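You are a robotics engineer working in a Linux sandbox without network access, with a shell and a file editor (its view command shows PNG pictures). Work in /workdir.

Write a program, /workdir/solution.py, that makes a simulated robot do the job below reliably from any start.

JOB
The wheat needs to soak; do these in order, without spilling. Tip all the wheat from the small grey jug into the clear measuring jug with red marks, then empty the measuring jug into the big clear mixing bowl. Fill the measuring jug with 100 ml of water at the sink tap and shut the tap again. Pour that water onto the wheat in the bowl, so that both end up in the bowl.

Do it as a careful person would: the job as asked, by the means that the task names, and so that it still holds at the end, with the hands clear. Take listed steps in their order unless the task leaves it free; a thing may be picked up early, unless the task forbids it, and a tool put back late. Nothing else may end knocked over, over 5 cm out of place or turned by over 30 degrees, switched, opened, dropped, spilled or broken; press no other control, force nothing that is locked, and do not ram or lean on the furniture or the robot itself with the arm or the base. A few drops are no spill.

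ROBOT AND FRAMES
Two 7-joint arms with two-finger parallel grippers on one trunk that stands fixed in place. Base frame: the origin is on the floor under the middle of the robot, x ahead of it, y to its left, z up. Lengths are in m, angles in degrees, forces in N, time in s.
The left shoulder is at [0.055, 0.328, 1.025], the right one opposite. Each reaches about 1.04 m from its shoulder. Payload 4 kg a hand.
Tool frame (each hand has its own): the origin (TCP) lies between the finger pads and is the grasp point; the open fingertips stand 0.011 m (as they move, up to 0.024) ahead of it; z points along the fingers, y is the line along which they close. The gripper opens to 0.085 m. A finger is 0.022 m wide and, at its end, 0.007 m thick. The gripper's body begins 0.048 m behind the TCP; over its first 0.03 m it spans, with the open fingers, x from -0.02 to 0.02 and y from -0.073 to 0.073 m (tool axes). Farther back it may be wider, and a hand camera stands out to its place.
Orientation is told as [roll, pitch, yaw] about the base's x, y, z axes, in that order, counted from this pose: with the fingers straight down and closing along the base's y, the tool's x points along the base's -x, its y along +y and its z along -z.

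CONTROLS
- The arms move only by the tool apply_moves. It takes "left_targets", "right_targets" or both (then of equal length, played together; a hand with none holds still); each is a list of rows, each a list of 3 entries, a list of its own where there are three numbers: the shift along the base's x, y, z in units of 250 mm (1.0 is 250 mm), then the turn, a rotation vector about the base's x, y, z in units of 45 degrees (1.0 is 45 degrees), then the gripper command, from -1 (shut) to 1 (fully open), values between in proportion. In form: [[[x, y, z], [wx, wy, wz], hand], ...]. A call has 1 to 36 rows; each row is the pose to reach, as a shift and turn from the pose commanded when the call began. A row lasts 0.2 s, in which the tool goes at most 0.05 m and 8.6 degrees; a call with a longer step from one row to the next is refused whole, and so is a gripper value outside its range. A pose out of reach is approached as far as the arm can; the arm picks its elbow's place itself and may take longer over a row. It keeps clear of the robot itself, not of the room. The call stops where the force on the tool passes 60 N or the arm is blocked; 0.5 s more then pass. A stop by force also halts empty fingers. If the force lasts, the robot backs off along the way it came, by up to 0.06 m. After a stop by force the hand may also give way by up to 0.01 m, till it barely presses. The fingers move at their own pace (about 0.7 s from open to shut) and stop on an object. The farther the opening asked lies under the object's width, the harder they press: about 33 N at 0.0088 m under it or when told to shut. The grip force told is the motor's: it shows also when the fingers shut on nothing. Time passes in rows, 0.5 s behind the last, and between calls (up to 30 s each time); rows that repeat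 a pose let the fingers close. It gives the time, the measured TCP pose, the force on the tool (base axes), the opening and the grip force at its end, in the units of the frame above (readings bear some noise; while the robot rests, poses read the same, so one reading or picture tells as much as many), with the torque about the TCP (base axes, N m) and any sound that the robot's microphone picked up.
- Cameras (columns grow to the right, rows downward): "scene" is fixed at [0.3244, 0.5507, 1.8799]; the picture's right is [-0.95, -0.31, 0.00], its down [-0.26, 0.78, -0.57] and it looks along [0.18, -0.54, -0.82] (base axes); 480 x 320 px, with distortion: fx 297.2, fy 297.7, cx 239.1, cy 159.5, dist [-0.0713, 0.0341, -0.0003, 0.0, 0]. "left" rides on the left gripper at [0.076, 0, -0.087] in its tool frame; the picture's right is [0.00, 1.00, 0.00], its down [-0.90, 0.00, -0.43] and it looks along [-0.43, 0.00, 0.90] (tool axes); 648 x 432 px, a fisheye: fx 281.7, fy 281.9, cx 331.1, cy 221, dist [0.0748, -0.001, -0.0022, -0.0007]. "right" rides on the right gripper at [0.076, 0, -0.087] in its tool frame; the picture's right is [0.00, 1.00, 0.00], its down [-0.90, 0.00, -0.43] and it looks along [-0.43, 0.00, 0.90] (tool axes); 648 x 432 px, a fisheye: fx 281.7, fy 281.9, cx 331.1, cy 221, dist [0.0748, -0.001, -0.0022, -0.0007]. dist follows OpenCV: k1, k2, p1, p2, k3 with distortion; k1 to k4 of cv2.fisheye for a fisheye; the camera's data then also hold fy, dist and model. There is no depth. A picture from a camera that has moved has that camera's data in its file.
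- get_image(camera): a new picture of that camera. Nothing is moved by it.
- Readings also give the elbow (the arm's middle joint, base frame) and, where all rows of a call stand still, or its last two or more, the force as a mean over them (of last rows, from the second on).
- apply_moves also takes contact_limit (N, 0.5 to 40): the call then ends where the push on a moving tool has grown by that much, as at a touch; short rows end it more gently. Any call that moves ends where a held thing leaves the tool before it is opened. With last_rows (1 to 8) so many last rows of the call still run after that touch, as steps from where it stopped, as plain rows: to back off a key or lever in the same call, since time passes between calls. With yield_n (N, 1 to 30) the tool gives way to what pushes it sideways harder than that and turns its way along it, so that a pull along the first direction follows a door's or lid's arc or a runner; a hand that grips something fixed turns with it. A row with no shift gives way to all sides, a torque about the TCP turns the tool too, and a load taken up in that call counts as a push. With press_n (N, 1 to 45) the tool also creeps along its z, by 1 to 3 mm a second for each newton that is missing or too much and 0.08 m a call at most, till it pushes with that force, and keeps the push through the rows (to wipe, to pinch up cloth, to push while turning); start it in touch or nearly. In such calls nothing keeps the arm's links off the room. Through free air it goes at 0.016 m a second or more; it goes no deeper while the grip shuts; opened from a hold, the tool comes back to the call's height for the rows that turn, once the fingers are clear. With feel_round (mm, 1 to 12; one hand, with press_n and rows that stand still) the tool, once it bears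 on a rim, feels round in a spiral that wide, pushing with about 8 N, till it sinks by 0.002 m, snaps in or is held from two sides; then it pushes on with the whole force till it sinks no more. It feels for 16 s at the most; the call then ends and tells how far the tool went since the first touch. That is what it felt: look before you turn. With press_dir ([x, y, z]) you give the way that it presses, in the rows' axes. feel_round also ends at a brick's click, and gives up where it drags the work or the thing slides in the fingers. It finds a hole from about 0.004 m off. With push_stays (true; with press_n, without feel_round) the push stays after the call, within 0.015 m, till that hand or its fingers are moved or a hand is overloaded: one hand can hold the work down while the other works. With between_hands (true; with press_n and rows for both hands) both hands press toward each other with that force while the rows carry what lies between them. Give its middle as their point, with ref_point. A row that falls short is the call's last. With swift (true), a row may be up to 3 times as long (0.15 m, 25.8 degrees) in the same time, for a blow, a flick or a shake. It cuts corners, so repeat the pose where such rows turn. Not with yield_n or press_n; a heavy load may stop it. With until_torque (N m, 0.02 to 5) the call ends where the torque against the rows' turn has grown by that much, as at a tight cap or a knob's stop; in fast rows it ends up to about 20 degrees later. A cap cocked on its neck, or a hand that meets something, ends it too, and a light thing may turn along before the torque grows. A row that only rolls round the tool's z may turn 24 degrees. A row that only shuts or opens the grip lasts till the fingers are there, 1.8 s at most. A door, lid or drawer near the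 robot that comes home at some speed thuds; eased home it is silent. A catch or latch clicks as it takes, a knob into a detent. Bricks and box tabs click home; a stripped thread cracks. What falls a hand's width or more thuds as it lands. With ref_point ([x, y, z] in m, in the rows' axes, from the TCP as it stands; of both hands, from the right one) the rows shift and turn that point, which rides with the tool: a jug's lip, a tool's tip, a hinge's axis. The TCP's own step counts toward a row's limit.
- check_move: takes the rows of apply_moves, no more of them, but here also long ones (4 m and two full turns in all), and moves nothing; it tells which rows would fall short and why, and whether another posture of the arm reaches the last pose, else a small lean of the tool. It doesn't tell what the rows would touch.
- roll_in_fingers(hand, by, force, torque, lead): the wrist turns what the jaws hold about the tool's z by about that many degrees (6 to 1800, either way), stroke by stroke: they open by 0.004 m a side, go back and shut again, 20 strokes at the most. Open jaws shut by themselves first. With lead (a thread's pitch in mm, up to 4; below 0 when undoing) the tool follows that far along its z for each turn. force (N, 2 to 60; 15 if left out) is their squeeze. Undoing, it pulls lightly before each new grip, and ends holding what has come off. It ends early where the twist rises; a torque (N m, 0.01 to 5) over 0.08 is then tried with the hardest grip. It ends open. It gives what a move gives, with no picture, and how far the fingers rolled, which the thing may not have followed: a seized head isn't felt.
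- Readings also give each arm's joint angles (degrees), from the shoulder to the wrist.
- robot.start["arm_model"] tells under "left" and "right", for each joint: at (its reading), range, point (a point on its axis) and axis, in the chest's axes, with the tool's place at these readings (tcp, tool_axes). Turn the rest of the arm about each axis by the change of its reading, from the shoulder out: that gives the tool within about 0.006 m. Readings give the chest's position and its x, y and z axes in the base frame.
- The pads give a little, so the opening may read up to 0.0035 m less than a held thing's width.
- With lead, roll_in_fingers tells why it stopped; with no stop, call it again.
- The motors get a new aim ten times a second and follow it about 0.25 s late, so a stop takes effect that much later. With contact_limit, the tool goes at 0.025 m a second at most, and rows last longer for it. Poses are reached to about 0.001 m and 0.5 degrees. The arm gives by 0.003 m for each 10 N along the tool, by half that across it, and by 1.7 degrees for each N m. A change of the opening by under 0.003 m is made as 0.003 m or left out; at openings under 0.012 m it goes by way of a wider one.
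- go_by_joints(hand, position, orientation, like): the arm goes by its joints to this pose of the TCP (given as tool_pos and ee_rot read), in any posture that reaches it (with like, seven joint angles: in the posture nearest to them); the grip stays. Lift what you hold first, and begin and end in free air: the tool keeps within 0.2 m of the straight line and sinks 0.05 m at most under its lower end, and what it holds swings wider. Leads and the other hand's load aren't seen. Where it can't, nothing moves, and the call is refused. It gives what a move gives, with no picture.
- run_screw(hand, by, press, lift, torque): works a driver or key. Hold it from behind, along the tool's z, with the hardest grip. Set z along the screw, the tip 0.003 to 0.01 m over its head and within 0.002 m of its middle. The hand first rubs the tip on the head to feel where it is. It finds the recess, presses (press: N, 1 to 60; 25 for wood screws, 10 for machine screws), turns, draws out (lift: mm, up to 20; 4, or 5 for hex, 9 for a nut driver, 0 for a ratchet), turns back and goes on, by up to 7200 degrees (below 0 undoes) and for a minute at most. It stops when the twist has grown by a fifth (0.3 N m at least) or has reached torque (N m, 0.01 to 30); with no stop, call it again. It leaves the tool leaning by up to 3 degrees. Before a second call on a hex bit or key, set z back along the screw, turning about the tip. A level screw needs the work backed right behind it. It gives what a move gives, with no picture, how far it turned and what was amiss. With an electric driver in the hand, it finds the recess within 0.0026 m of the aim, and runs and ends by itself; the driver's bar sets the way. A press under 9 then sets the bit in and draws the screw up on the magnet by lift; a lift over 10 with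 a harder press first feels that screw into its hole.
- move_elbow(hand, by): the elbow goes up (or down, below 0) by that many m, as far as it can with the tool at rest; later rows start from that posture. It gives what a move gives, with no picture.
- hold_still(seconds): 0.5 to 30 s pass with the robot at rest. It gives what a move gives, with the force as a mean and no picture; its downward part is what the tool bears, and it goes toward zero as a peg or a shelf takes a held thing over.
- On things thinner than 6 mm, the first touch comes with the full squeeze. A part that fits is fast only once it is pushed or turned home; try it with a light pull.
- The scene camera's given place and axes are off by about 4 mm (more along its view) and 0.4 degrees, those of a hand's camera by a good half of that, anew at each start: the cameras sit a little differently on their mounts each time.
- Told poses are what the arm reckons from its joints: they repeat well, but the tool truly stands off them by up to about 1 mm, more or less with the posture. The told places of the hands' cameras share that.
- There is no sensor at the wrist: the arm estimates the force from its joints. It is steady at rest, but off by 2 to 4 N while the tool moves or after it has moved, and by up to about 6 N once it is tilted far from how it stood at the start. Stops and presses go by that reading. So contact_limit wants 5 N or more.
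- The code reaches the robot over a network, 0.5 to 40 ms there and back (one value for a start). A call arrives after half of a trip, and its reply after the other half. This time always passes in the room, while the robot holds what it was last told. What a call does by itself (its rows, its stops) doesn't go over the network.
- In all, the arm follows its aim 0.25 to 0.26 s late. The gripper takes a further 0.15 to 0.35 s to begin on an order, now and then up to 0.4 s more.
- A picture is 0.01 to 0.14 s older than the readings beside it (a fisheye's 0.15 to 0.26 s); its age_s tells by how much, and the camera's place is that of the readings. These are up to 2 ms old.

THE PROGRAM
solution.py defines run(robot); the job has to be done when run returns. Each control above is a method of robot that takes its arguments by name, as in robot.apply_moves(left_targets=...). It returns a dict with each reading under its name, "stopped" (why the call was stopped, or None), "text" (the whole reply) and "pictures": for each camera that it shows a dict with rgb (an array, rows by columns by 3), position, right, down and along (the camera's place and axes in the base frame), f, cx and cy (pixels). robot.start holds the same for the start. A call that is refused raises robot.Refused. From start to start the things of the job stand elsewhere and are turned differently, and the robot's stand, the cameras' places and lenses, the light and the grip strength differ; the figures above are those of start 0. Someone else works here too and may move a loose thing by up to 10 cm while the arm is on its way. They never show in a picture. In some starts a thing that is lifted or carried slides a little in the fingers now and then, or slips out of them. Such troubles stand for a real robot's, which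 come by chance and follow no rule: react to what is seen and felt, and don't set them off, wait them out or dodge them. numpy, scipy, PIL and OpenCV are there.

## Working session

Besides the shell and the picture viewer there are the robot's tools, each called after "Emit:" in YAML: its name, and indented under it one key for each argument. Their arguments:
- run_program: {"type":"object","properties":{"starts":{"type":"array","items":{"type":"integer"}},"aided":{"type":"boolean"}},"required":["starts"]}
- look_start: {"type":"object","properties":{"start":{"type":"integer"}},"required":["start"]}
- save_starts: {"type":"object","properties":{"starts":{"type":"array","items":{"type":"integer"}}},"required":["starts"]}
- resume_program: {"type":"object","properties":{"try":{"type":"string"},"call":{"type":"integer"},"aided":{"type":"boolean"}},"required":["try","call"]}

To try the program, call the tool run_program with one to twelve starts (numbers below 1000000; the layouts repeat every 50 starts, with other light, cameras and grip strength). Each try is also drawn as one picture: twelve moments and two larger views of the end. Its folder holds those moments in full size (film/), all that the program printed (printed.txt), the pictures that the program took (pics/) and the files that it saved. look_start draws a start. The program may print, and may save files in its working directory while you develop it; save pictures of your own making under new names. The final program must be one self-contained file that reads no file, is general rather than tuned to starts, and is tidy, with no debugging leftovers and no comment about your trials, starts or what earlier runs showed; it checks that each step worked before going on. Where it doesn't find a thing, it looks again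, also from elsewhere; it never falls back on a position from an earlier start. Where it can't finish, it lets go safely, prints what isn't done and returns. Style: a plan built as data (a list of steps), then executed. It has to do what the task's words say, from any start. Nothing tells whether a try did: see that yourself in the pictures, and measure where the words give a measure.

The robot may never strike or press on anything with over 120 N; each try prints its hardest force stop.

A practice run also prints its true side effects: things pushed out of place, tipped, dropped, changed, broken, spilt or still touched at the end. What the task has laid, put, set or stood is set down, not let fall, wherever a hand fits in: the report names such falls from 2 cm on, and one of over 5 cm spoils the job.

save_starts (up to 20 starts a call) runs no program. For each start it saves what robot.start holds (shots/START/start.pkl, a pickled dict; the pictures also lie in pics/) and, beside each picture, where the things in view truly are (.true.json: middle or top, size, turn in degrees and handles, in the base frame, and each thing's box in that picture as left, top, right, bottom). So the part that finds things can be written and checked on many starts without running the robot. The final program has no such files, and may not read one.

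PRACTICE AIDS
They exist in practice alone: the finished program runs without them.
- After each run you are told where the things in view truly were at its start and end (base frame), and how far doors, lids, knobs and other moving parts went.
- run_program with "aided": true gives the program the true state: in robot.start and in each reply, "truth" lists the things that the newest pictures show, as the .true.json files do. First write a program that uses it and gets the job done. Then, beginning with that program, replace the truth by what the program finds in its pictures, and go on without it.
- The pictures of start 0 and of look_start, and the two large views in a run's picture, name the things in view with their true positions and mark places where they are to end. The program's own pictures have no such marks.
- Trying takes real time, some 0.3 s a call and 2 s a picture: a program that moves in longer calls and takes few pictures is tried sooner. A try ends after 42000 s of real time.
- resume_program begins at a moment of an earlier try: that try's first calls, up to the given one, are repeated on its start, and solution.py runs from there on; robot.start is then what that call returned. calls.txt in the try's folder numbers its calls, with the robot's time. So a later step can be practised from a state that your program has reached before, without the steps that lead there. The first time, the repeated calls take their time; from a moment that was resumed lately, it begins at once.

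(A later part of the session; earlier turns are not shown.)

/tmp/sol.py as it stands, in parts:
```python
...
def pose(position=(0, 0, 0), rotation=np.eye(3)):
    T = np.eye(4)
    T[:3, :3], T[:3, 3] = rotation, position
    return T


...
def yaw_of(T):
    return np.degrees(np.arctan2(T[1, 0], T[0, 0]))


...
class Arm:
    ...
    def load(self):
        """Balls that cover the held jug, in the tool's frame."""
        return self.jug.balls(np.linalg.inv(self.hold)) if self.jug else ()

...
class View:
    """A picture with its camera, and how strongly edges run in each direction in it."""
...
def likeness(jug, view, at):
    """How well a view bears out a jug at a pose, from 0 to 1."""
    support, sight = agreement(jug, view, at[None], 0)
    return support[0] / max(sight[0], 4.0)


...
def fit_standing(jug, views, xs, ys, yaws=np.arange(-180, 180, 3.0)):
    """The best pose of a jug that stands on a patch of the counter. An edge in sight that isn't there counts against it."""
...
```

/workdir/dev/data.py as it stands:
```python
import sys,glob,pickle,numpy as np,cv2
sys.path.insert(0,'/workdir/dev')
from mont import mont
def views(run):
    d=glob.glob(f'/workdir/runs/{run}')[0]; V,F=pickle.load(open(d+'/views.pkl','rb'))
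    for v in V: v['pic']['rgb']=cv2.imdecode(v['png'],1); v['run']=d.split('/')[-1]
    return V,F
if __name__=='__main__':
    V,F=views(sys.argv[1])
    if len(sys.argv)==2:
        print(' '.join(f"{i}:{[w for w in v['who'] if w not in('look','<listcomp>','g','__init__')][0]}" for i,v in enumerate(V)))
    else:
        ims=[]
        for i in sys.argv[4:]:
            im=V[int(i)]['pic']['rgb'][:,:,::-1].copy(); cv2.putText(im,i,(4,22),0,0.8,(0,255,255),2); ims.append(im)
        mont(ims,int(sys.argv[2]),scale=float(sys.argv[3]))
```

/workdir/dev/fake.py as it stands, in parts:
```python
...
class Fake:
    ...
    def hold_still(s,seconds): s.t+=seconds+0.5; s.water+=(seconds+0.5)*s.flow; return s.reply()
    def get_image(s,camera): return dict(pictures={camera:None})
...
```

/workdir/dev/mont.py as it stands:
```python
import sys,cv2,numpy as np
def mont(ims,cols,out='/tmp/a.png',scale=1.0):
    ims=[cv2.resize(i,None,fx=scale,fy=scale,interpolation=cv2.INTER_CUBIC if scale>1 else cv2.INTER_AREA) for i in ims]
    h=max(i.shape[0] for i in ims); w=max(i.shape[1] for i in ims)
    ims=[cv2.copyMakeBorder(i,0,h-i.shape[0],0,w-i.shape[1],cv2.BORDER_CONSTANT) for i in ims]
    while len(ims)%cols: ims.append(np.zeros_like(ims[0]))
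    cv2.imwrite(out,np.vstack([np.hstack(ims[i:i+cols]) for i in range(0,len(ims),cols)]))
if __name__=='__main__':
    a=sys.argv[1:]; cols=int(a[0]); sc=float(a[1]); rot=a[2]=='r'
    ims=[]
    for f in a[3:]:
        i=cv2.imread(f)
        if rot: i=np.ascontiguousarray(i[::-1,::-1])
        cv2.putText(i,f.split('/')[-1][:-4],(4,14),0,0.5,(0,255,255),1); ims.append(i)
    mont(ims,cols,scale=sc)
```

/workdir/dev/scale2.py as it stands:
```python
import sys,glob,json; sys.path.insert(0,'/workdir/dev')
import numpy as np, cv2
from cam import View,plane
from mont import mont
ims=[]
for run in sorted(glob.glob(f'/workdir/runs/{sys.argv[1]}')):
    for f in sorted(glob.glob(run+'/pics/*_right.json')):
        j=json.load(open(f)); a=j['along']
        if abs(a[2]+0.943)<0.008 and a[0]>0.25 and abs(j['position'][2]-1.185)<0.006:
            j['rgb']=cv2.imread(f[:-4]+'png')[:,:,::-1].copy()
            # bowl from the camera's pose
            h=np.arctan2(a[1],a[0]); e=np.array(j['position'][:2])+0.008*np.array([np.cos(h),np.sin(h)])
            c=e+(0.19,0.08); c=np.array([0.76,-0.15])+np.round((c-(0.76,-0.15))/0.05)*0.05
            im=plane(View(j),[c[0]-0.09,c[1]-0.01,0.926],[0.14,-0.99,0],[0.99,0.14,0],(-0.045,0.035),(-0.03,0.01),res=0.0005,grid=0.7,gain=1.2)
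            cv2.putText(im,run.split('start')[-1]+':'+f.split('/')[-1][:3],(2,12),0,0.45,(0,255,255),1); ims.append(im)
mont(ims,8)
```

Emit:
run_program:
  starts: [267,268,269,270,271,272,273,274,275,276,278,280]

```text
start 267: the program ran to its end; ended at 407 s after 180 calls; force stops 0; side effects: none; picture: runs/027_start267/film.png
truly, at the start (base frame, m): wheat cup middle [0.426, -0.389, 0.941], turned -94.0 degrees; measuring jug middle [0.466, -0.158, 0.975], turned 20.0 degrees; weighing bowl middle [0.76, -0.2, 0.996], turned -90.0 degrees; dishwasher program dial middle [0.373, -0.25, 0.777], turned to 0.0 degrees (shut 0.0, open 240.0); tare button middle [0.664, -0.245, 0.926], slid to -0.0 (shut 0.0, open 0.003); kettle switch middle [0.704, -0.361, 0.941], turned to 0.0 degrees (shut 0.0, open 14.0); dishwasher start button middle [0.382, -0.5, 0.771], slid to -0.0 (shut 0.0, open 0.002); dishwasher power button middle [0.382, -0.15, 0.771], slid to -0.0 (shut 0.0, open 0.002); kettle lid middle [0.779, -0.442, 1.118], turned to -0.0 degrees (shut 0.0, open 82.0); kettle middle [0.752, -0.448, 1.017], turned -165.0 degrees
truly, at the end (base frame, m): wheat cup middle [0.479, -0.439, 0.941], turned -47.0 degrees; measuring jug middle [0.492, -0.237, 0.975], turned 40.0 degrees; weighing bowl middle [0.76, -0.2, 0.996], turned -90.0 degrees; kettle lid middle [0.779, -0.442, 1.118], turned to -0.0 degrees (shut 0.0, open 82.0); right lower cupboard flap middle [0.639, 0.253, 1.636], turned to 0.0 degrees (shut 0.0, open 85.0); kettle switch middle [0.704, -0.361, 0.941], turned to 0.0 degrees (shut 0.0, open 14.0); tare button middle [0.664, -0.245, 0.926], slid to -0.0 (shut 0.0, open 0.003)
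truly, parts that move: dishwasher program dial turns from 0 (shut) to 240 (open) degrees: 0 at the start, 0 to 0 on the way, 0 at the end; tare button slides from 0 (shut) to 3 (open) mm: -0 at the start, -0 to -0 on the way, -0 at the end; kettle switch turns from 0 (shut) to 14 (open) degrees: 0 at the start, 0 to 0 on the way, 0 at the end; dishwasher start button slides from 0 (shut) to 2 (open) mm: -0 at the start, -0 to -0 on the way, -0 at the end; dishwasher power button slides from 0 (shut) to 2 (open) mm: -0 at the start, -0 to -0 on the way, -0 at the end; kettle lid turns from 0 (shut) to 82 (open) degrees: -0 at the start, -0 to -0 on the way, -0 at the end; right lower cupboard flap turns from 0 (shut) to 85 (open) degrees: 0 at the start, 0 to 0 on the way, 0 at the end; washer lid turns from 0 (shut) to 95 (open) degrees: -0 at the start, -0 to -0 on the way, -0 at the end
done: find the sink
done: find the bowl and the jugs
done: stand the jugs ready
done: tip the wheat into the measuring jug
done: empty the measuring jug into the bowl
done: draw the water and shut the tap
done: pour the water onto the wheat
done: put the jugs down and take the hands away

start 268: the program ran to its end; ended at 204 s after 103 calls; force stops 0; side effects: measuring jug tipped; picture: runs/027_start268/film.png
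truly, at the start (base frame, m): wheat cup middle [0.538, -0.376, 0.941], turned -97.0 degrees; measuring jug middle [0.551, -0.126, 0.975], turned -166.0 degrees; weighing bowl middle [0.86, -0.1, 0.996], turned -90.0 degrees; dishwasher start button middle [0.482, -0.4, 0.771], slid to -0.0 (shut 0.0, open 0.002); dishwasher program dial middle [0.473, -0.15, 0.777], turned to 0.0 degrees (shut 0.0, open 240.0)
truly, at the end (base frame, m): wheat cup middle [0.581, -0.341, 0.941], turned -46.0 degrees; measuring jug middle [0.624, 0.017, 0.953], turned -5.0 degrees; weighing bowl middle [0.86, -0.1, 0.996], turned -90.0 degrees; tare button middle [0.764, -0.145, 0.926], slid to -0.0 (shut 0.0, open 0.003); kettle switch middle [0.804, -0.261, 0.941], turned to 0.0 degrees (shut 0.0, open 14.0); right lower cupboard flap middle [0.739, 0.353, 1.636], turned to 0.0 degrees (shut 0.0, open 85.0); dishwasher program dial middle [0.473, -0.15, 0.777], turned to 0.0 degrees (shut 0.0, open 240.0); kettle lid middle [0.879, -0.342, 1.118], turned to -0.0 degrees (shut 0.0, open 82.0)
truly, parts that move: dishwasher start button slides from 0 (shut) to 2 (open) mm: -0 at the start, -0 to -0 on the way, -0 at the end; dishwasher program dial turns from 0 (shut) to 240 (open) degrees: 0 at the start, 0 to 0 on the way, 0 at the end; kettle lid turns from 0 (shut) to 82 (open) degrees: -0 at the start, -0 to -0 on the way, -0 at the end; kettle switch turns from 0 (shut) to 14 (open) degrees: 0 at the start, 0 to 0 on the way, 0 at the end; right lower cupboard flap turns from 0 (shut) to 85 (open) degrees: 0 at the start, 0 to 0 on the way, 0 at the end; tare button slides from 0 (shut) to 3 (open) mm: -0 at the start, -0 to -0 on the way, -0 at the end; toaster lever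 slides from 0 (shut) to 70 (open) mm: -0 at the start, -0 to -0 on the way, -0 at the end; washer lid turns from 0 (shut) to 95 (open) degrees: -0 at the start, -0 to -0 on the way, -0 at the end
done: find the sink
done: find the bowl and the jugs
done: stand the jugs ready
trouble (tip the wheat into the measuring jug): the measuring jug is not to be seen in its place on the counter
trouble (tip the wheat into the measuring jug): the measuring jug is not to be seen in its place on the counter
trouble (tip the wheat into the measuring jug): the measuring jug is not to be seen in its place on the counter
trouble (put the jugs down and take the hands away): the measuring jug is not to be seen in its place on the counter
trouble (put the jugs down and take the hands away): the measuring jug is not to be seen in its place on the counter
trouble (put the jugs down and take the hands away): the measuring jug is not to be seen in its place on the counter
not done: tip the wheat into the measuring jug; empty the measuring jug into the bowl; draw the water and shut the tap; pour the water onto the wheat; put the jugs down and take the hands away

start 269: the program ran to its end; ended at 427 s after 183 calls; force stops 0; side effects: none; picture: runs/027_start269/film.png
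truly, at the start (base frame, m): wheat cup middle [0.509, -0.256, 0.941], turned 69.0 degrees; measuring jug middle [0.493, -0.059, 0.975], turned -121.0 degrees; weighing bowl middle [0.76, -0.1, 0.996], turned -90.0 degrees; dishwasher start button middle [0.382, -0.4, 0.771], slid to -0.0 (shut 0.0, open 0.002); kettle switch middle [0.704, -0.261, 0.941], turned to 0.0 degrees (shut 0.0, open 14.0); dishwasher program dial middle [0.373, -0.15, 0.777], turned to 0.0 degrees (shut 0.0, open 240.0); tare button middle [0.664, -0.145, 0.926], slid to -0.0 (shut 0.0, open 0.003); kettle lid middle [0.779, -0.342, 1.118], turned to -0.0 degrees (shut 0.0, open 82.0); kettle middle [0.752, -0.348, 1.017], turned -165.0 degrees
truly, at the end (base frame, m): wheat cup middle [0.482, -0.342, 0.941], turned -46.0 degrees; measuring jug middle [0.504, -0.143, 0.975], turned 43.0 degrees; weighing bowl middle [0.76, -0.1, 0.996], turned -90.0 degrees; kettle lid middle [0.779, -0.342, 1.118], turned to -0.0 degrees (shut 0.0, open 82.0); kettle switch middle [0.704, -0.261, 0.941], turned to 0.0 degrees (shut 0.0, open 14.0); postcard middle [0.635, -0.085, 1.6], turned -90.0 degrees; right lower cupboard flap middle [0.639, 0.353, 1.636], turned to 0.0 degrees (shut 0.0, open 85.0); tare button middle [0.664, -0.145, 0.926], slid to -0.0 (shut 0.0, open 0.003)
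truly, parts that move: dishwasher start button slides from 0 (shut) to 2 (open) mm: -0 at the start, -0 to -0 on the way, -0 at the end; kettle switch turns from 0 (shut) to 14 (open) degrees: 0 at the start, 0 to 0 on the way, 0 at the end; dishwasher program dial turns from 0 (shut) to 240 (open) degrees: 0 at the start, 0 to 0 on the way, 0 at the end; tare button slides from 0 (shut) to 3 (open) mm: -0 at the start, -0 to -0 on the way, -0 at the end; kettle lid turns from 0 (shut) to 82 (open) degrees: -0 at the start, -0 to -0 on the way, -0 at the end; right lower cupboard flap turns from 0 (shut) to 85 (open) degrees: 0 at the start, 0 to 0 on the way, 0 at the end; washer lid turns from 0 (shut) to 95 (open) degrees: -0 at the start, -0 to -0 on the way, -0 at the end; kitchen tap spout turns from -15 (shut) to 55 (open) degrees: -0 at the start, -0.2 to 0.1 on the way, 0.1 at the end
done: find the sink
done: find the bowl and the jugs
done: stand the jugs ready
done: tip the wheat into the measuring jug
done: empty the measuring jug into the bowl
done: draw the water and shut the tap
done: pour the water onto the wheat
done: put the jugs down and take the hands away

start 270: the program ran to its end; ended at 501 s after 260 calls; force stops 0; side effects: none; picture: runs/027_start270/film.png
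truly, at the start (base frame, m): wheat cup middle [0.481, -0.446, 0.941], turned -54.0 degrees; measuring jug middle [0.505, -0.096, 0.975], turned -5.0 degrees; weighing bowl middle [0.76, -0.15, 0.996], turned -90.0 degrees; dishwasher start button middle [0.382, -0.45, 0.771], slid to -0.0 (shut 0.0, open 0.002); dishwasher program dial middle [0.373, -0.2, 0.777], turned to 0.0 degrees (shut 0.0, open 240.0); kettle switch middle [0.704, -0.311, 0.941], turned to 0.0 degrees (shut 0.0, open 14.0); tare button middle [0.664, -0.195, 0.926], slid to -0.0 (shut 0.0, open 0.003); kettle lid middle [0.779, -0.392, 1.118], turned to -0.0 degrees (shut 0.0, open 82.0); kettle middle [0.752, -0.398, 1.017], turned -165.0 degrees; dishwasher power button middle [0.382, -0.1, 0.771], slid to -0.0 (shut 0.0, open 0.002)
truly, at the end (base frame, m): wheat cup middle [0.483, -0.396, 0.941], turned -40.0 degrees; measuring jug middle [0.496, -0.194, 0.975], turned 38.0 degrees; weighing bowl middle [0.76, -0.15, 0.996], turned -90.0 degrees; kettle lid middle [0.779, -0.392, 1.118], turned to -0.0 degrees (shut 0.0, open 82.0); postcard middle [0.635, -0.135, 1.6], turned -90.0 degrees; kettle switch middle [0.704, -0.311, 0.941], turned to 0.0 degrees (shut 0.0, open 14.0); right lower cupboard flap middle [0.639, 0.303, 1.636], turned to 0.0 degrees (shut 0.0, open 85.0); tare button middle [0.664, -0.195, 0.926], slid to -0.0 (shut 0.0, open 0.003)
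truly, parts that move: dishwasher start button slides from 0 (shut) to 2 (open) mm: -0 at the start, -0 to -0 on the way, -0 at the end; dishwasher program dial turns from 0 (shut) to 240 (open) degrees: 0 at the start, 0 to 0 on the way, 0 at the end; kettle switch turns from 0 (shut) to 14 (open) degrees: 0 at the start, 0 to 0 on the way, 0 at the end; tare button slides from 0 (shut) to 3 (open) mm: -0 at the start, -0 to -0 on the way, -0 at the end; kettle lid turns from 0 (shut) to 82 (open) degrees: -0 at the start, -0 to -0 on the way, -0 at the end; dishwasher power button slides from 0 (shut) to 2 (open) mm: -0 at the start, -0 to -0 on the way, -0 at the end; right lower cupboard flap turns from 0 (shut) to 85 (open) degrees: 0 at the start, 0 to 0 on the way, 0 at the end; washer lid turns from 0 (shut) to 95 (open) degrees: -0 at the start, -0 to -0 on the way, -0 at the end
done: find the sink
done: find the bowl and the jugs
done: stand the jugs ready
done: tip the wheat into the measuring jug
done: empty the measuring jug into the bowl
trouble (draw the water and shut the tap): there is no clear way to carry the measuring jug
done: draw the water and shut the tap
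done: pour the water onto the wheat
done: put the jugs down and take the hands away

start 271: the program ran to its end; ended at 406 s after 180 calls; force stops 0; side effects: none; picture: runs/027_start271/film.png
truly, at the start (base frame, m): wheat cup middle [0.559, -0.353, 0.941], turned 107.0 degrees; measuring jug middle [0.568, -0.096, 0.975], turned 72.0 degrees; weighing bowl middle [0.86, -0.1, 0.996], turned -90.0 degrees; dishwasher start button middle [0.482, -0.4, 0.771], slid to -0.0 (shut 0.0, open 0.002); dishwasher program dial middle [0.473, -0.15, 0.777], turned to 0.0 degrees (shut 0.0, open 240.0)
truly, at the end (base frame, m): wheat cup middle [0.58, -0.341, 0.941], turned -48.0 degrees; measuring jug middle [0.6, -0.144, 0.975], turned 40.0 degrees; weighing bowl middle [0.86, -0.1, 0.996], turned -90.0 degrees; kettle lid middle [0.879, -0.342, 1.118], turned to -0.0 degrees (shut 0.0, open 82.0); kettle switch middle [0.804, -0.261, 0.941], turned to 0.0 degrees (shut 0.0, open 14.0); right lower cupboard flap middle [0.739, 0.353, 1.636], turned to 0.0 degrees (shut 0.0, open 85.0); tare button middle [0.764, -0.145, 0.926], slid to -0.0 (shut 0.0, open 0.003)
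truly, parts that move: dishwasher start button slides from 0 (shut) to 2 (open) mm: -0 at the start, -0 to -0 on the way, -0 at the end; dishwasher program dial turns from 0 (shut) to 240 (open) degrees: 0 at the start, 0 to 0 on the way, 0 at the end; kettle lid turns from 0 (shut) to 82 (open) degrees: -0 at the start, -0 to -0 on the way, -0 at the end; kettle switch turns from 0 (shut) to 14 (open) degrees: 0 at the start, 0 to 0 on the way, 0 at the end; tare button slides from 0 (shut) to 3 (open) mm: -0 at the start, -0 to -0 on the way, -0 at the end; right lower cupboard flap turns from 0 (shut) to 85 (open) degrees: 0 at the start, 0 to 0 on the way, 0 at the end; toaster lever slides from 0 (shut) to 70 (open) mm: -0 at the start, -0 to -0 on the way, -0 at the end; washer lid turns from 0 (shut) to 95 (open) degrees: -0 at the start, -0 to -0 on the way, -0 at the end
done: find the sink
done: find the bowl and the jugs
done: stand the jugs ready
done: tip the wheat into the measuring jug
done: empty the measuring jug into the bowl
done: draw the water and shut the tap
done: pour the water onto the wheat
done: put the jugs down and take the hands away

start 272: the program ran to its end; ended at 400 s after 176 calls; force stops 0; side effects: none; picture: runs/027_start272/film.png
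truly, at the start (base frame, m): wheat cup middle [0.475, -0.344, 0.941], turned 153.0 degrees; measuring jug middle [0.479, -0.15, 0.975], turned 166.0 degrees; weighing bowl middle [0.76, -0.2, 0.996], turned -90.0 degrees; dishwasher program dial middle [0.373, -0.25, 0.777], turned to 0.0 degrees (shut 0.0, open 240.0); tare button middle [0.664, -0.245, 0.926], slid to -0.0 (shut 0.0, open 0.003); kettle switch middle [0.704, -0.361, 0.941], turned to 0.0 degrees (shut 0.0, open 14.0); dishwasher start button middle [0.382, -0.5, 0.771], slid to -0.0 (shut 0.0, open 0.002); dishwasher power button middle [0.382, -0.15, 0.771], slid to -0.0 (shut 0.0, open 0.002); kettle lid middle [0.779, -0.442, 1.118], turned to -0.0 degrees (shut 0.0, open 82.0); kettle middle [0.752, -0.448, 1.017], turned -165.0 degrees
truly, at the end (base frame, m): wheat cup middle [0.481, -0.441, 0.941], turned -48.0 degrees; measuring jug middle [0.502, -0.241, 0.975], turned 43.0 degrees; weighing bowl middle [0.76, -0.2, 0.996], turned -90.0 degrees; kettle lid middle [0.779, -0.442, 1.118], turned to -0.0 degrees (shut 0.0, open 82.0); kettle switch middle [0.704, -0.361, 0.941], turned to 0.0 degrees (shut 0.0, open 14.0); right lower cupboard flap middle [0.639, 0.253, 1.636], turned to 0.0 degrees (shut 0.0, open 85.0); tare button middle [0.664, -0.245, 0.926], slid to -0.0 (shut 0.0, open 0.003)
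truly, parts that move: dishwasher program dial turns from 0 (shut) to 240 (open) degrees: 0 at the start, 0 to 0 on the way, 0 at the end; tare button slides from 0 (shut) to 3 (open) mm: -0 at the start, -0 to -0 on the way, -0 at the end; kettle switch turns from 0 (shut) to 14 (open) degrees: 0 at the start, 0 to 0 on the way, 0 at the end; dishwasher start button slides from 0 (shut) to 2 (open) mm: -0 at the start, -0 to -0 on the way, -0 at the end; dishwasher power button slides from 0 (shut) to 2 (open) mm: -0 at the start, -0 to -0 on the way, -0 at the end; kettle lid turns from 0 (shut) to 82 (open) degrees: -0 at the start, -0 to -0 on the way, -0 at the end; right lower cupboard flap turns from 0 (shut) to 85 (open) degrees: 0 at the start, 0 to 0 on the way, 0 at the end; washer lid turns from 0 (shut) to 95 (open) degrees: -0 at the start, -0 to -0 on the way, -0 at the end
done: find the sink
done: find the bowl and the jugs
done: stand the jugs ready
done: tip the wheat into the measuring jug
done: empty the measuring jug into the bowl
done: draw the water and shut the tap
done: pour the water onto the wheat
done: put the jugs down and take the hands away

start 273: the program ran to its end; ended at 396 s after 172 calls; force stops 0; side effects: none; picture: runs/027_start273/film.png
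truly, at the start (base frame, m): wheat cup middle [0.5, -0.39, 0.941], turned 179.0 degrees; measuring jug middle [0.481, -0.066, 0.975], turned 48.0 degrees; weighing bowl middle [0.76, -0.1, 0.996], turned -90.0 degrees; dishwasher start button middle [0.382, -0.4, 0.771], slid to -0.0 (shut 0.0, open 0.002); kettle switch middle [0.704, -0.261, 0.941], turned to 0.0 degrees (shut 0.0, open 14.0); dishwasher program dial middle [0.373, -0.15, 0.777], turned to 0.0 degrees (shut 0.0, open 240.0); tare button middle [0.664, -0.145, 0.926], slid to -0.0 (shut 0.0, open 0.003); kettle lid middle [0.779, -0.342, 1.118], turned to -0.0 degrees (shut 0.0, open 82.0); kettle middle [0.752, -0.348, 1.017], turned -165.0 degrees
truly, at the end (base frame, m): wheat cup middle [0.479, -0.341, 0.941], turned -46.0 degrees; measuring jug middle [0.501, -0.142, 0.975], turned 42.0 degrees; weighing bowl middle [0.76, -0.1, 0.996], turned -90.0 degrees; kettle lid middle [0.779, -0.342, 1.118], turned to -0.0 degrees (shut 0.0, open 82.0); postcard middle [0.635, -0.085, 1.6], turned -90.0 degrees; kettle switch middle [0.704, -0.261, 0.941], turned to 0.0 degrees (shut 0.0, open 14.0); right lower cupboard flap middle [0.639, 0.353, 1.636], turned to 0.0 degrees (shut 0.0, open 85.0); tare button middle [0.664, -0.145, 0.926], slid to -0.0 (shut 0.0, open 0.003)
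truly, parts that move: dishwasher start button slides from 0 (shut) to 2 (open) mm: -0 at the start, -0 to -0 on the way, -0 at the end; kettle switch turns from 0 (shut) to 14 (open) degrees: 0 at the start, 0 to 0 on the way, 0 at the end; dishwasher program dial turns from 0 (shut) to 240 (open) degrees: 0 at the start, 0 to 0 on the way, 0 at the end; tare button slides from 0 (shut) to 3 (open) mm: -0 at the start, -0 to -0 on the way, -0 at the end; kettle lid turns from 0 (shut) to 82 (open) degrees: -0 at the start, -0 to -0 on the way, -0 at the end; right lower cupboard flap turns from 0 (shut) to 85 (open) degrees: 0 at the start, 0 to 0 on the way, 0 at the end; washer lid turns from 0 (shut) to 95 (open) degrees: -0 at the start, -0 to -0 on the way, -0 at the end; toaster lever slides from 0 (shut) to 70 (open) mm: -0 at the start, -0 to -0 on the way, -0 at the end
done: find the sink
done: find the bowl and the jugs
done: stand the jugs ready
done: tip the wheat into the measuring jug
done: empty the measuring jug into the bowl
done: draw the water and shut the tap
done: pour the water onto the wheat
done: put the jugs down and take the hands away

start 274: the program ran to its end; ended at 406 s after 182 calls; force stops 0; side effects: none; picture: runs/027_start274/film.png
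truly, at the start (base frame, m): wheat cup middle [0.486, -0.36, 0.941], turned -82.0 degrees; measuring jug middle [0.502, -0.129, 0.975], turned 6.0 degrees; weighing bowl middle [0.76, -0.1, 0.996], turned -90.0 degrees; dishwasher start button middle [0.382, -0.4, 0.771], slid to -0.0 (shut 0.0, open 0.002); kettle switch middle [0.704, -0.261, 0.941], turned to 0.0 degrees (shut 0.0, open 14.0); dishwasher program dial middle [0.373, -0.15, 0.777], turned to 0.0 degrees (shut 0.0, open 240.0); tare button middle [0.664, -0.145, 0.926], slid to -0.0 (shut 0.0, open 0.003); kettle lid middle [0.779, -0.342, 1.118], turned to -0.0 degrees (shut 0.0, open 82.0); kettle middle [0.752, -0.348, 1.017], turned -165.0 degrees
truly, at the end (base frame, m): wheat cup middle [0.474, -0.349, 0.941], turned -71.0 degrees; measuring jug middle [0.502, -0.141, 0.975], turned 43.0 degrees; weighing bowl middle [0.76, -0.1, 0.996], turned -90.0 degrees; kettle lid middle [0.779, -0.342, 1.118], turned to -0.0 degrees (shut 0.0, open 82.0); kettle switch middle [0.704, -0.261, 0.941], turned to 0.0 degrees (shut 0.0, open 14.0); right lower cupboard flap middle [0.639, 0.353, 1.636], turned to 0.0 degrees (shut 0.0, open 85.0); tare button middle [0.664, -0.145, 0.926], slid to -0.0 (shut 0.0, open 0.003)
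truly, parts that move: dishwasher start button slides from 0 (shut) to 2 (open) mm: -0 at the start, -0 to -0 on the way, -0 at the end; kettle switch turns from 0 (shut) to 14 (open) degrees: 0 at the start, 0 to 0 on the way, 0 at the end; dishwasher program dial turns from 0 (shut) to 240 (open) degrees: 0 at the start, 0 to 0 on the way, 0 at the end; tare button slides from 0 (shut) to 3 (open) mm: -0 at the start, -0 to -0 on the way, -0 at the end; kettle lid turns from 0 (shut) to 82 (open) degrees: -0 at the start, -0 to -0 on the way, -0 at the end; right lower cupboard flap turns from 0 (shut) to 85 (open) degrees: 0 at the start, 0 to 0 on the way, 0 at the end; washer lid turns from 0 (shut) to 95 (open) degrees: -0 at the start, -0 to -0 on the way, -0 at the end; kitchen tap spout turns from -15 (shut) to 55 (open) degrees: -0 at the start, -0.3 to 0.1 on the way, 0.1 at the end
done: find the sink
done: find the bowl and the jugs
done: stand the jugs ready
done: tip the wheat into the measuring jug
done: empty the measuring jug into the bowl
done: draw the water and shut the tap
done: pour the water onto the wheat
done: put the jugs down and take the hands away

start 275: the program ran to its end; ended at 483 s after 216 calls; force stops 0; side effects: none; picture: runs/027_start275/film.png
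truly, at the start (base frame, m): wheat cup middle [0.422, -0.339, 0.941], turned -39.0 degrees; measuring jug middle [0.47, -0.102, 0.975], turned -55.0 degrees; weighing bowl middle [0.71, -0.15, 0.996], turned -90.0 degrees; kettle switch middle [0.654, -0.311, 0.941], turned to 0.0 degrees (shut 0.0, open 14.0); tare button middle [0.614, -0.195, 0.926], slid to -0.0 (shut 0.0, open 0.003); kettle lid middle [0.729, -0.392, 1.118], turned to -0.0 degrees (shut 0.0, open 82.0); kettle middle [0.702, -0.398, 1.017], turned -165.0 degrees; dishwasher start button middle [0.332, -0.45, 0.771], slid to -0.0 (shut 0.0, open 0.002); dishwasher program dial middle [0.323, -0.2, 0.777], turned to 0.0 degrees (shut 0.0, open 240.0); kettle base middle [0.732, -0.39, 0.914], turned -165.0 degrees; dishwasher power button middle [0.332, -0.1, 0.771], slid to -0.0 (shut 0.0, open 0.002); kitchen scale middle [0.699, -0.152, 0.917], turned -82.0 degrees; kitchen tap spout middle [0.775, 0.205, 1.009], turned to -0.0 degrees (shut -15.0, open 55.0); lunch plate middle [0.63, 0.36, 0.768], turned -111.0 degrees
truly, at the end (base frame, m): wheat cup middle [0.429, -0.392, 0.941], turned -47.0 degrees; measuring jug middle [0.448, -0.194, 0.975], turned 41.0 degrees; weighing bowl middle [0.71, -0.15, 0.996], turned -90.0 degrees; kettle lid middle [0.729, -0.392, 1.118], turned to -0.0 degrees (shut 0.0, open 82.0); postcard middle [0.585, -0.135, 1.6], turned -90.0 degrees; kettle switch middle [0.654, -0.311, 0.941], turned to 0.0 degrees (shut 0.0, open 14.0); right lower cupboard flap middle [0.589, 0.303, 1.636], turned to 0.0 degrees (shut 0.0, open 85.0); tare button middle [0.614, -0.195, 0.926], slid to -0.0 (shut 0.0, open 0.003)
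truly, parts that move: kettle switch turns from 0 (shut) to 14 (open) degrees: 0 at the start, 0 to 0 on the way, 0 at the end; tare button slides from 0 (shut) to 3 (open) mm: -0 at the start, -0 to -0 on the way, -0 at the end; kettle lid turns from 0 (shut) to 82 (open) degrees: -0 at the start, -0 to -0 on the way, -0 at the end; dishwasher start button slides from 0 (shut) to 2 (open) mm: -0 at the start, -0 to -0 on the way, -0 at the end; dishwasher program dial turns from 0 (shut) to 240 (open) degrees: 0 at the start, 0 to 0 on the way, 0 at the end; dishwasher power button slides from 0 (shut) to 2 (open) mm: -0 at the start, -0 to -0 on the way, -0 at the end; kitchen tap spout turns from -15 (shut) to 55 (open) degrees: -0 at the start, -0.2 to 0.1 on the way, 0.1 at the end; right lower cupboard flap turns from 0 (shut) to 85 (open) degrees: 0 at the start, 0 to 0 on the way, 0 at the end
done: find the sink
done: find the bowl and the jugs
done: stand the jugs ready
done: tip the wheat into the measuring jug
done: empty the measuring jug into the bowl
done: draw the water and shut the tap
done: pour the water onto the wheat
done: put the jugs down and take the hands away

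start 276: the program ran to its end; ended at 389 s after 172 calls; force stops 0; side effects: none; picture: runs/027_start276/film.png
truly, at the start (base frame, m): wheat cup middle [0.504, -0.367, 0.941], turned 36.0 degrees; measuring jug middle [0.456, -0.177, 0.975], turned -48.0 degrees; weighing bowl middle [0.76, -0.15, 0.996], turned -90.0 degrees; dishwasher start button middle [0.382, -0.45, 0.771], slid to -0.0 (shut 0.0, open 0.002); dishwasher program dial middle [0.373, -0.2, 0.777], turned to 0.0 degrees (shut 0.0, open 240.0); kettle switch middle [0.704, -0.311, 0.941], turned to 0.0 degrees (shut 0.0, open 14.0); tare button middle [0.664, -0.195, 0.926], slid to -0.0 (shut 0.0, open 0.003); kettle lid middle [0.779, -0.392, 1.118], turned to -0.0 degrees (shut 0.0, open 82.0); kettle middle [0.752, -0.398, 1.017], turned -165.0 degrees; dishwasher power button middle [0.382, -0.1, 0.771], slid to -0.0 (shut 0.0, open 0.002)
truly, at the end (base frame, m): wheat cup middle [0.483, -0.394, 0.941], turned -48.0 degrees; measuring jug middle [0.502, -0.195, 0.975], turned 43.0 degrees; weighing bowl middle [0.76, -0.15, 0.996], turned -90.0 degrees; kettle lid middle [0.779, -0.392, 1.118], turned to -0.0 degrees (shut 0.0, open 82.0); postcard middle [0.635, -0.135, 1.6], turned -90.0 degrees; kettle switch middle [0.704, -0.311, 0.941], turned to 0.0 degrees (shut 0.0, open 14.0); right lower cupboard flap middle [0.639, 0.303, 1.636], turned to 0.0 degrees (shut 0.0, open 85.0); tare button middle [0.664, -0.195, 0.926], slid to -0.0 (shut 0.0, open 0.003)
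truly, parts that move: dishwasher start button slides from 0 (shut) to 2 (open) mm: -0 at the start, -0 to -0 on the way, -0 at the end; dishwasher program dial turns from 0 (shut) to 240 (open) degrees: 0 at the start, 0 to 0 on the way, 0 at the end; kettle switch turns from 0 (shut) to 14 (open) degrees: 0 at the start, 0 to 0 on the way, 0 at the end; tare button slides from 0 (shut) to 3 (open) mm: -0 at the start, -0 to -0 on the way, -0 at the end; kettle lid turns from 0 (shut) to 82 (open) degrees: -0 at the start, -0 to -0 on the way, -0 at the end; dishwasher power button slides from 0 (shut) to 2 (open) mm: -0 at the start, -0 to -0 on the way, -0 at the end; right lower cupboard flap turns from 0 (shut) to 85 (open) degrees: 0 at the start, 0 to 0 on the way, 0 at the end; washer lid turns from 0 (shut) to 95 (open) degrees: -0 at the start, -0 to -0 on the way, -0 at the end
done: find the sink
done: find the bowl and the jugs
done: stand the jugs ready
done: tip the wheat into the measuring jug
done: empty the measuring jug into the bowl
done: draw the water and shut the tap
done: pour the water onto the wheat
done: put the jugs down and take the hands away

start 278: the program ran to its end; ended at 431 s after 182 calls; force stops 0; side effects: none; picture: runs/027_start278/film.png
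truly, at the start (base frame, m): wheat cup middle [0.447, -0.354, 0.941], turned 176.0 degrees; measuring jug middle [0.476, -0.186, 0.975], turned -115.0 degrees; weighing bowl middle [0.76, -0.2, 0.996], turned -90.0 degrees; dishwasher program dial middle [0.373, -0.25, 0.777], turned to 0.0 degrees (shut 0.0, open 240.0); tare button middle [0.664, -0.245, 0.926], slid to -0.0 (shut 0.0, open 0.003); kettle switch middle [0.704, -0.361, 0.941], turned to 0.0 degrees (shut 0.0, open 14.0); dishwasher start button middle [0.382, -0.5, 0.771], slid to -0.0 (shut 0.0, open 0.002); dishwasher power button middle [0.382, -0.15, 0.771], slid to -0.0 (shut 0.0, open 0.002); kettle lid middle [0.779, -0.442, 1.118], turned to -0.0 degrees (shut 0.0, open 82.0); kettle middle [0.752, -0.448, 1.017], turned -165.0 degrees
truly, at the end (base frame, m): wheat cup middle [0.477, -0.44, 0.941], turned -46.0 degrees; measuring jug middle [0.501, -0.243, 0.975], turned 37.0 degrees; weighing bowl middle [0.76, -0.2, 0.996], turned -90.0 degrees; kettle lid middle [0.779, -0.442, 1.118], turned to -0.0 degrees (shut 0.0, open 82.0); kettle switch middle [0.704, -0.361, 0.941], turned to 0.0 degrees (shut 0.0, open 14.0); right lower cupboard flap middle [0.639, 0.253, 1.636], turned to 0.0 degrees (shut 0.0, open 85.0); tare button middle [0.664, -0.245, 0.926], slid to -0.0 (shut 0.0, open 0.003)
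truly, parts that move: dishwasher program dial turns from 0 (shut) to 240 (open) degrees: 0 at the start, 0 to 0 on the way, 0 at the end; tare button slides from 0 (shut) to 3 (open) mm: -0 at the start, -0 to -0 on the way, -0 at the end; kettle switch turns from 0 (shut) to 14 (open) degrees: 0 at the start, 0 to 0 on the way, 0 at the end; dishwasher start button slides from 0 (shut) to 2 (open) mm: -0 at the start, -0 to -0 on the way, -0 at the end; dishwasher power button slides from 0 (shut) to 2 (open) mm: -0 at the start, -0 to -0 on the way, -0 at the end; kettle lid turns from 0 (shut) to 82 (open) degrees: -0 at the start, -0 to -0 on the way, -0 at the end; right lower cupboard flap turns from 0 (shut) to 85 (open) degrees: 0 at the start, 0 to 0 on the way, 0 at the end; washer lid turns from 0 (shut) to 95 (open) degrees: -0 at the start, -0 to -0 on the way, -0 at the end
done: find the sink
done: find the bowl and the jugs
done: stand the jugs ready
done: tip the wheat into the measuring jug
done: empty the measuring jug into the bowl
done: draw the water and shut the tap
done: pour the water onto the wheat
done: put the jugs down and take the hands away

start 280: the program ran to its end; ended at 422 s after 179 calls; force stops 0; side effects: none; picture: runs/027_start280/film.png
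truly, at the start (base frame, m): wheat cup middle [0.536, -0.392, 0.941], turned 132.0 degrees; measuring jug middle [0.536, -0.028, 0.975], turned -106.0 degrees; weighing bowl middle [0.86, -0.1, 0.996], turned -90.0 degrees; dishwasher start button middle [0.482, -0.4, 0.771], slid to -0.0 (shut 0.0, open 0.002); dishwasher program dial middle [0.473, -0.15, 0.777], turned to 0.0 degrees (shut 0.0, open 240.0)
truly, at the end (base frame, m): wheat cup middle [0.587, -0.339, 0.941], turned -57.0 degrees; measuring jug middle [0.599, -0.141, 0.975], turned 39.0 degrees; weighing bowl middle [0.86, -0.1, 0.996], turned -90.0 degrees; kettle lid middle [0.879, -0.342, 1.118], turned to -0.0 degrees (shut 0.0, open 82.0); postcard middle [0.735, -0.085, 1.6], turned -90.0 degrees; kettle switch middle [0.804, -0.261, 0.941], turned to 0.0 degrees (shut 0.0, open 14.0); right lower cupboard flap middle [0.739, 0.353, 1.636], turned to 0.0 degrees (shut 0.0, open 85.0); tare button middle [0.764, -0.145, 0.926], slid to -0.0 (shut 0.0, open 0.003)
truly, parts that move: dishwasher start button slides from 0 (shut) to 2 (open) mm: -0 at the start, -0 to -0 on the way, -0 at the end; dishwasher program dial turns from 0 (shut) to 240 (open) degrees: 0 at the start, 0 to 0 on the way, 0 at the end; kettle lid turns from 0 (shut) to 82 (open) degrees: -0 at the start, -0 to -0 on the way, -0 at the end; kettle switch turns from 0 (shut) to 14 (open) degrees: 0 at the start, 0 to 0 on the way, 0 at the end; tare button slides from 0 (shut) to 3 (open) mm: -0 at the start, -0 to -0 on the way, -0 at the end; right lower cupboard flap turns from 0 (shut) to 85 (open) degrees: 0 at the start, 0 to 0 on the way, 0 at the end; washer lid turns from 0 (shut) to 95 (open) degrees: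 -0 at the start, -0 to -0 on the way, -0 at the end; toaster lever slides from 0 (shut) to 70 (open) mm: -0 at the start, -0 to -0 on the way, -0 at the end
done: find the sink
done: find the bowl and the jugs
done: stand the jugs ready
done: tip the wheat into the measuring jug
done: empty the measuring jug into the bowl
done: draw the water and shut the tap
done: pour the water onto the wheat
done: put the jugs down and take the hands away
```

```bash
cd /workdir && cmp solution.py runs/027_start268/solution.py; cp solution.py dev/passed_027.txt; python dev/scale2.py '027*'; cat runs/027_start268/calls.txt | awk '{printf "%s:%s:%s ", $1,$2,substr($4,1,5)}'; echo; ls runs/027_start268/pics/*.png | xargs -n1 basename | tr '\n' ' '; ls runs/027_start268/film
```

```text
1:3.1:apply 2:4.8:apply 3:8.1:go_by 4:11.3:go_by 5:14.4:go_by 6:17.9:go_by 7:21.2:go_by 8:24.5:go_by 9:24.5:get_i 10:24.6:get_i 11:29.5:apply 12:38.0:go_by 13:39.3:apply 14:39.3:get_i 15:41.0:apply 16:41.0:get_i 17:42.8:apply 18:45.3:apply 19:47.4:apply 20:49.0:apply 21:55.3:apply 22:57.6:apply 23:59.5:apply 24:61.4:apply 25:61.4:get_i 26:63.9:apply 27:66.1:go_by 28:67.8:go_by 29:69.1:apply 30:69.1:get_i 31:71.8:apply 32:71.8:get_i 33:73.7:apply 34:76.8:apply 35:78.7:apply 36:80.2:apply 37:83.1:apply 38:85.5:apply 39:87.4:apply 40:90.1:apply 41:90.1:get_i 42:93.5:go_by 43:95.8:apply 44:98.6:go_by 45:101.2:go_by 46:102.5:apply 47:102.5:get_i 48:104.3:apply 49:107.1:go_by 50:109.7:go_by 51:109.7:get_i 52:109.8:get_i 53:113.6:go_by 54:113.6:get_i 55:117.9:go_by 56:117.9:get_i 57:122.8:go_by 58:122.8:get_i 59:127.5:go_by 60:127.5:get_i 61:127.6:get_i 62:130.7:go_by 63:130.7:get_i 64:134.6:go_by 65:134.6:get_i 66:139.5:go_by 67:139.5:get_i 68:143.9:go_by 69:143.9:get_i 70:144.0:get_i 71:147.5:go_by 72:147.5:get_i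 73:152.1:go_by 74:152.1:get_i 75:156.5:go_by 76:156.5:get_i 77:161.5:go_by 78:161.5:get_i 79:161.6:get_i 80:164.7:go_by 81:164.7:get_i 82:168.4:go_by 83:168.4:get_i 84:171.9:go_by 85:171.9:get_i 86:175.7:go_by 87:175.7:get_i 88:175.8:get_i 89:178.7:go_by 90:178.7:get_i 91:182.4:go_by 92:182.4:get_i 93:186.7:go_by 94:186.7:get_i 95:191.8:go_by 96:191.8:get_i 97:191.9:get_i 98:195.4:go_by 99:195.4:get_i 100:199.1:go_by 101:199.1:get_i 102:203.9:go_by 103:203.9:get_i 
000_left.png 000_right.png 000_scene.png 012_left.png 013_right.png 019_right.png 021_right.png 033_right.png 039_right.png 041_right.png 053_right.png 061_left.png 066_left.png 067_right.png 070_right.png 073_right.png 075_right.png 078_left.png 079_right.png 081_right.png 084_right.png 086_right.png 089_left.png 090_right.png 092_right.png 095_right.png 097_right.png 100_left.png 101_right.png 103_right.png 105_right.png 108_right.png 110_left.png 111_right.png 113_right.png 116_right.png 118_right.png 120_left.png 121_right.png 124_right.png 126_right.png 128_right.png 00_0s.png
01_14s.png
02_38s.png
03_55s.png
04_68s.png
05_86s.png
06_99s.png
07_118s.png
08_135s.png
09_152s.png
10_182s.png
11_204s.png
```

View /tmp/a.png

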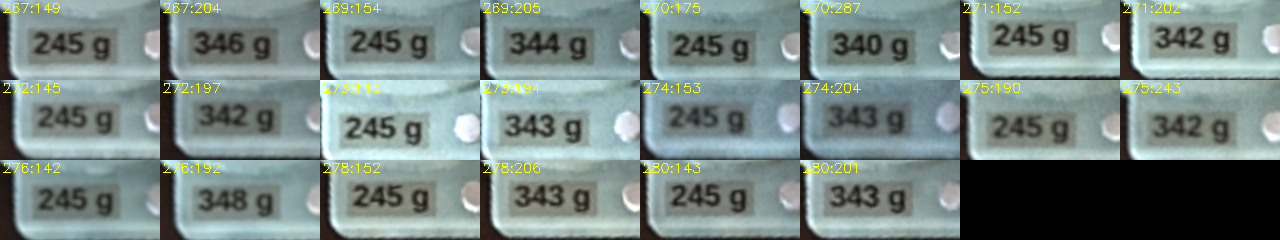

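View /workdir/runs/027_start268/film.png

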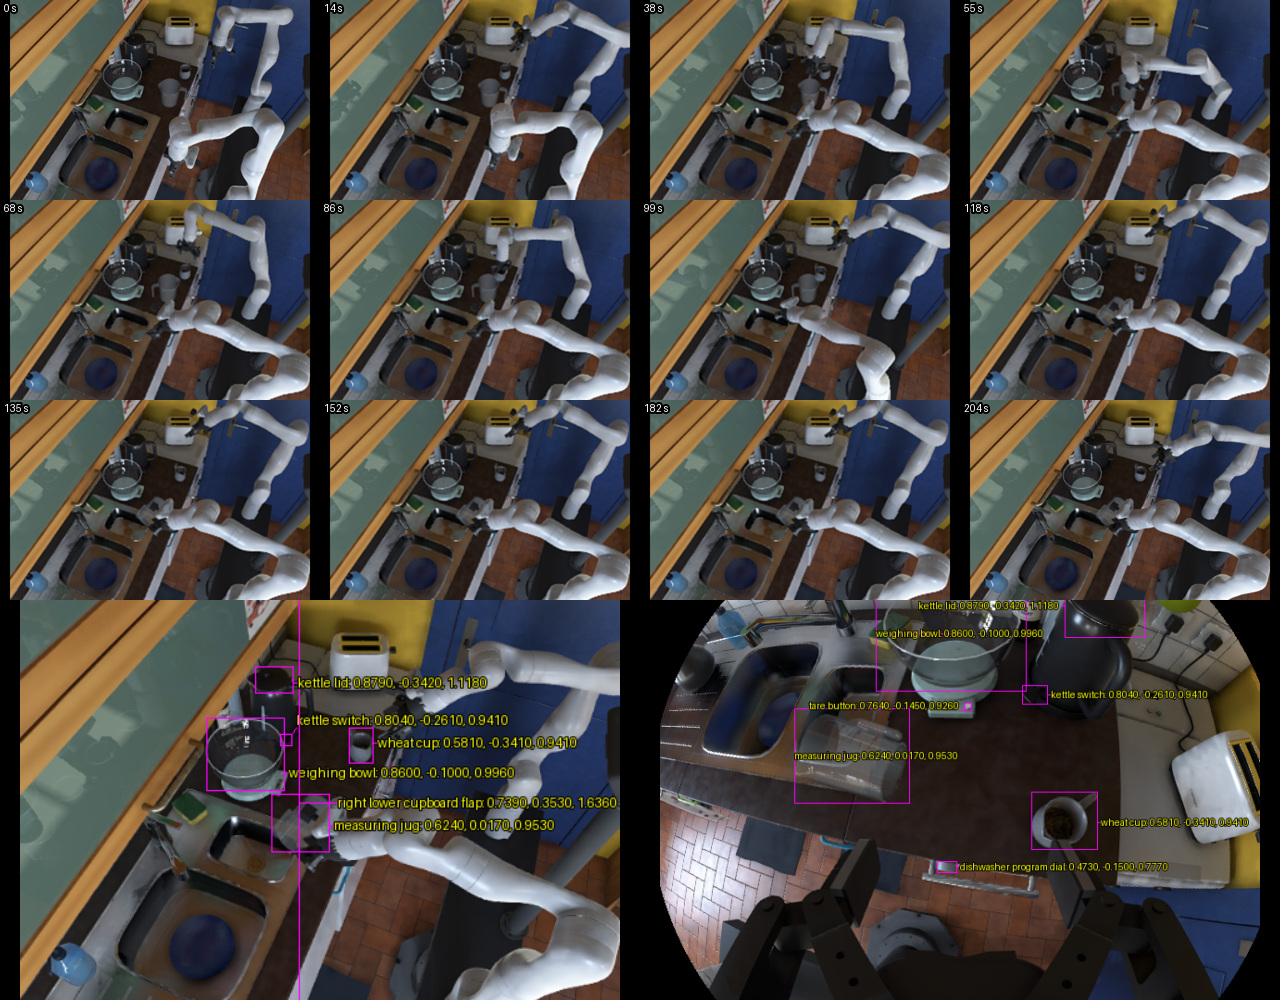

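```bash
cd /workdir/runs/027_start268 && python ../../dev/mont.py 3 0.8 n pics/053_right.png film/05_86s.png film/06_99s.png pics/061_left.png pics/066_left.png pics/067_right.png; for f in 061_left 066_left; do cat pics/$f.json | cut -c1-160; echo; done
```

```text
{"position": [0.5843, 0.0184, 1.1829], "right": [-0.8181, -0.5751, 0.0001], "down": [-0.3968, 0.5644, -0.7239], "along": [0.4162, -0.5923, -0.6899], "f": 281.7,

{"position": [0.5117, 0.2498, 1.3855], "right": [-0.1721, -0.9851, -0.0013], "down": [-0.9533, 0.167, -0.2517], "along": [0.2481, -0.042, -0.9679], "f": 281.7, 
```

View /tmp/a.png

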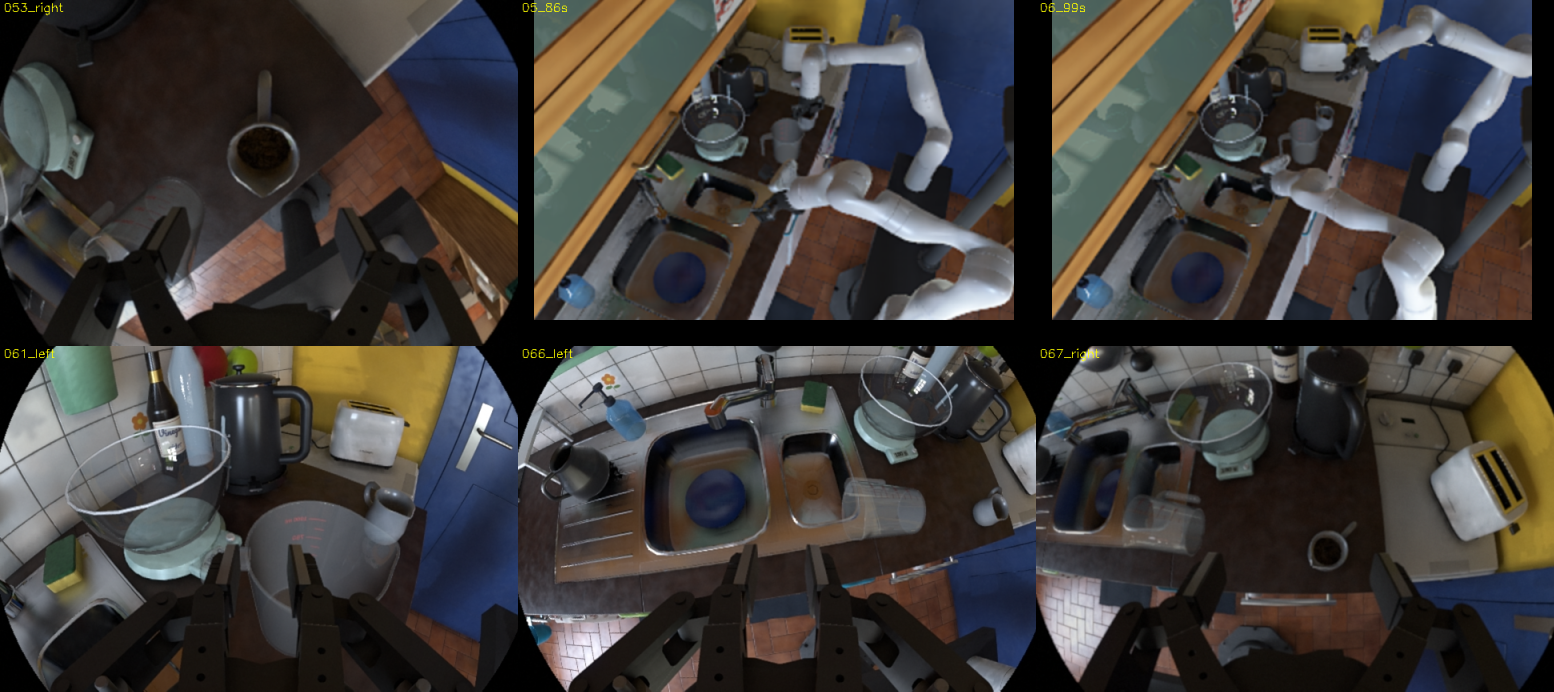

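```bash
cd /workdir && cat dev/sol.py | head -20; cat > /tmp/f.py <<'E'
import sys,json,cv2,numpy as np
sys.path.insert(0,'/workdir')
import importlib.machinery as m
S=m.SourceFileLoader('S','/workdir/dev/passed_027.txt').load_module()
def view(f,op):
    j=json.load(open(f+'.json')); j={k:(np.array(v) if isinstance(v,list) else v) for k,v in j.items()}; j['rgb']=cv2.imread(f+'.png')[:,:,::-1].copy()
    A=np.array([j['right'],j['down'],j['along']]); B=np.array([[0,1,0],[-0.902,0,-0.432],[-0.432,0,0.902]])
    R=A.T@B; T=S.pose(j['position']-R@np.array([0.076,0,-0.087]),R)
    return S.View(j,T,op),T
v,T=view('runs/027_start268/pics/061_left',0.028)
print('tcp',T[:3,3])
f=S.fit_standing(S.MEASURING,[v],np.arange(0.48,0.75,0.006),np.arange(-0.25,0.1,0.006))
print(f[:2,3],S.yaw_of(f),S.likeness(S.MEASURING,v,f))
E
OMP_NUM_THREADS=1 python /tmp/f.py
cat > solution.py <<'E'
def run(robot):
    s = robot.start
    print({k: s[k] for k in s if k.startswith('left')})
    robot.get_image(camera='left')
    robot.get_image(camera='scene')
    robot.hold_still(seconds=2)
    robot.get_image(camera='left')
E
```

```text
import sys,glob,pickle; sys.path.insert(0,'/workdir/dev')
src=''.join(open(f).read() for f in sorted(glob.glob('/workdir/dev/p[1-9]_*.py')))
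exec(compile(src,'sol','exec'))
from data import views as _views,mont
def views(run):
    V,F=_views(run)
    T=[v for v in V if v['tool'] is not None]
    m={'left':find_mount(T[0]['pic'],T[0]['tool']),'right':find_mount(T[1]['pic'],T[1]['tool'])}
    L={e[0]:e[4] for e in pickle.load(open(glob.glob(f'/workdir/runs/{run}')[0]+'/log.pkl','rb'))[1]}
    for i,v in enumerate(V):
        if v['tool'] is None: v['side']='scene'; v['mount']=None; continue
        k=[n for n in L if n<=v['n']]
        v['side']=('left' if np.linalg.norm(np.array(L[max(k)]['left_tool_pos'])-v['tool'][:3,3])<1e-3 else 'right') if k else ('left' if v['tool'][1,3]>0 else 'right')
        if not np.any(v.get('mount',0)): v['mount']=m[v['side']]
    return V,F
NAMES={'grey jug':('wheat cup',0.023),'measuring jug':('measuring jug',0.0147)}
JUGS={'grey jug':GREY,'measuring jug':MEASURING}
def truth(v,jug):
    n,o=NAMES[jug.name]; t=[t for t in v['truth'] or [] if t['name']==n]
    if not t: return None
tcp [ 0.61833745 -0.0300482   1.08369226]
[ 0.6146 -0.0986] 33.2 0.7646021437485387
```

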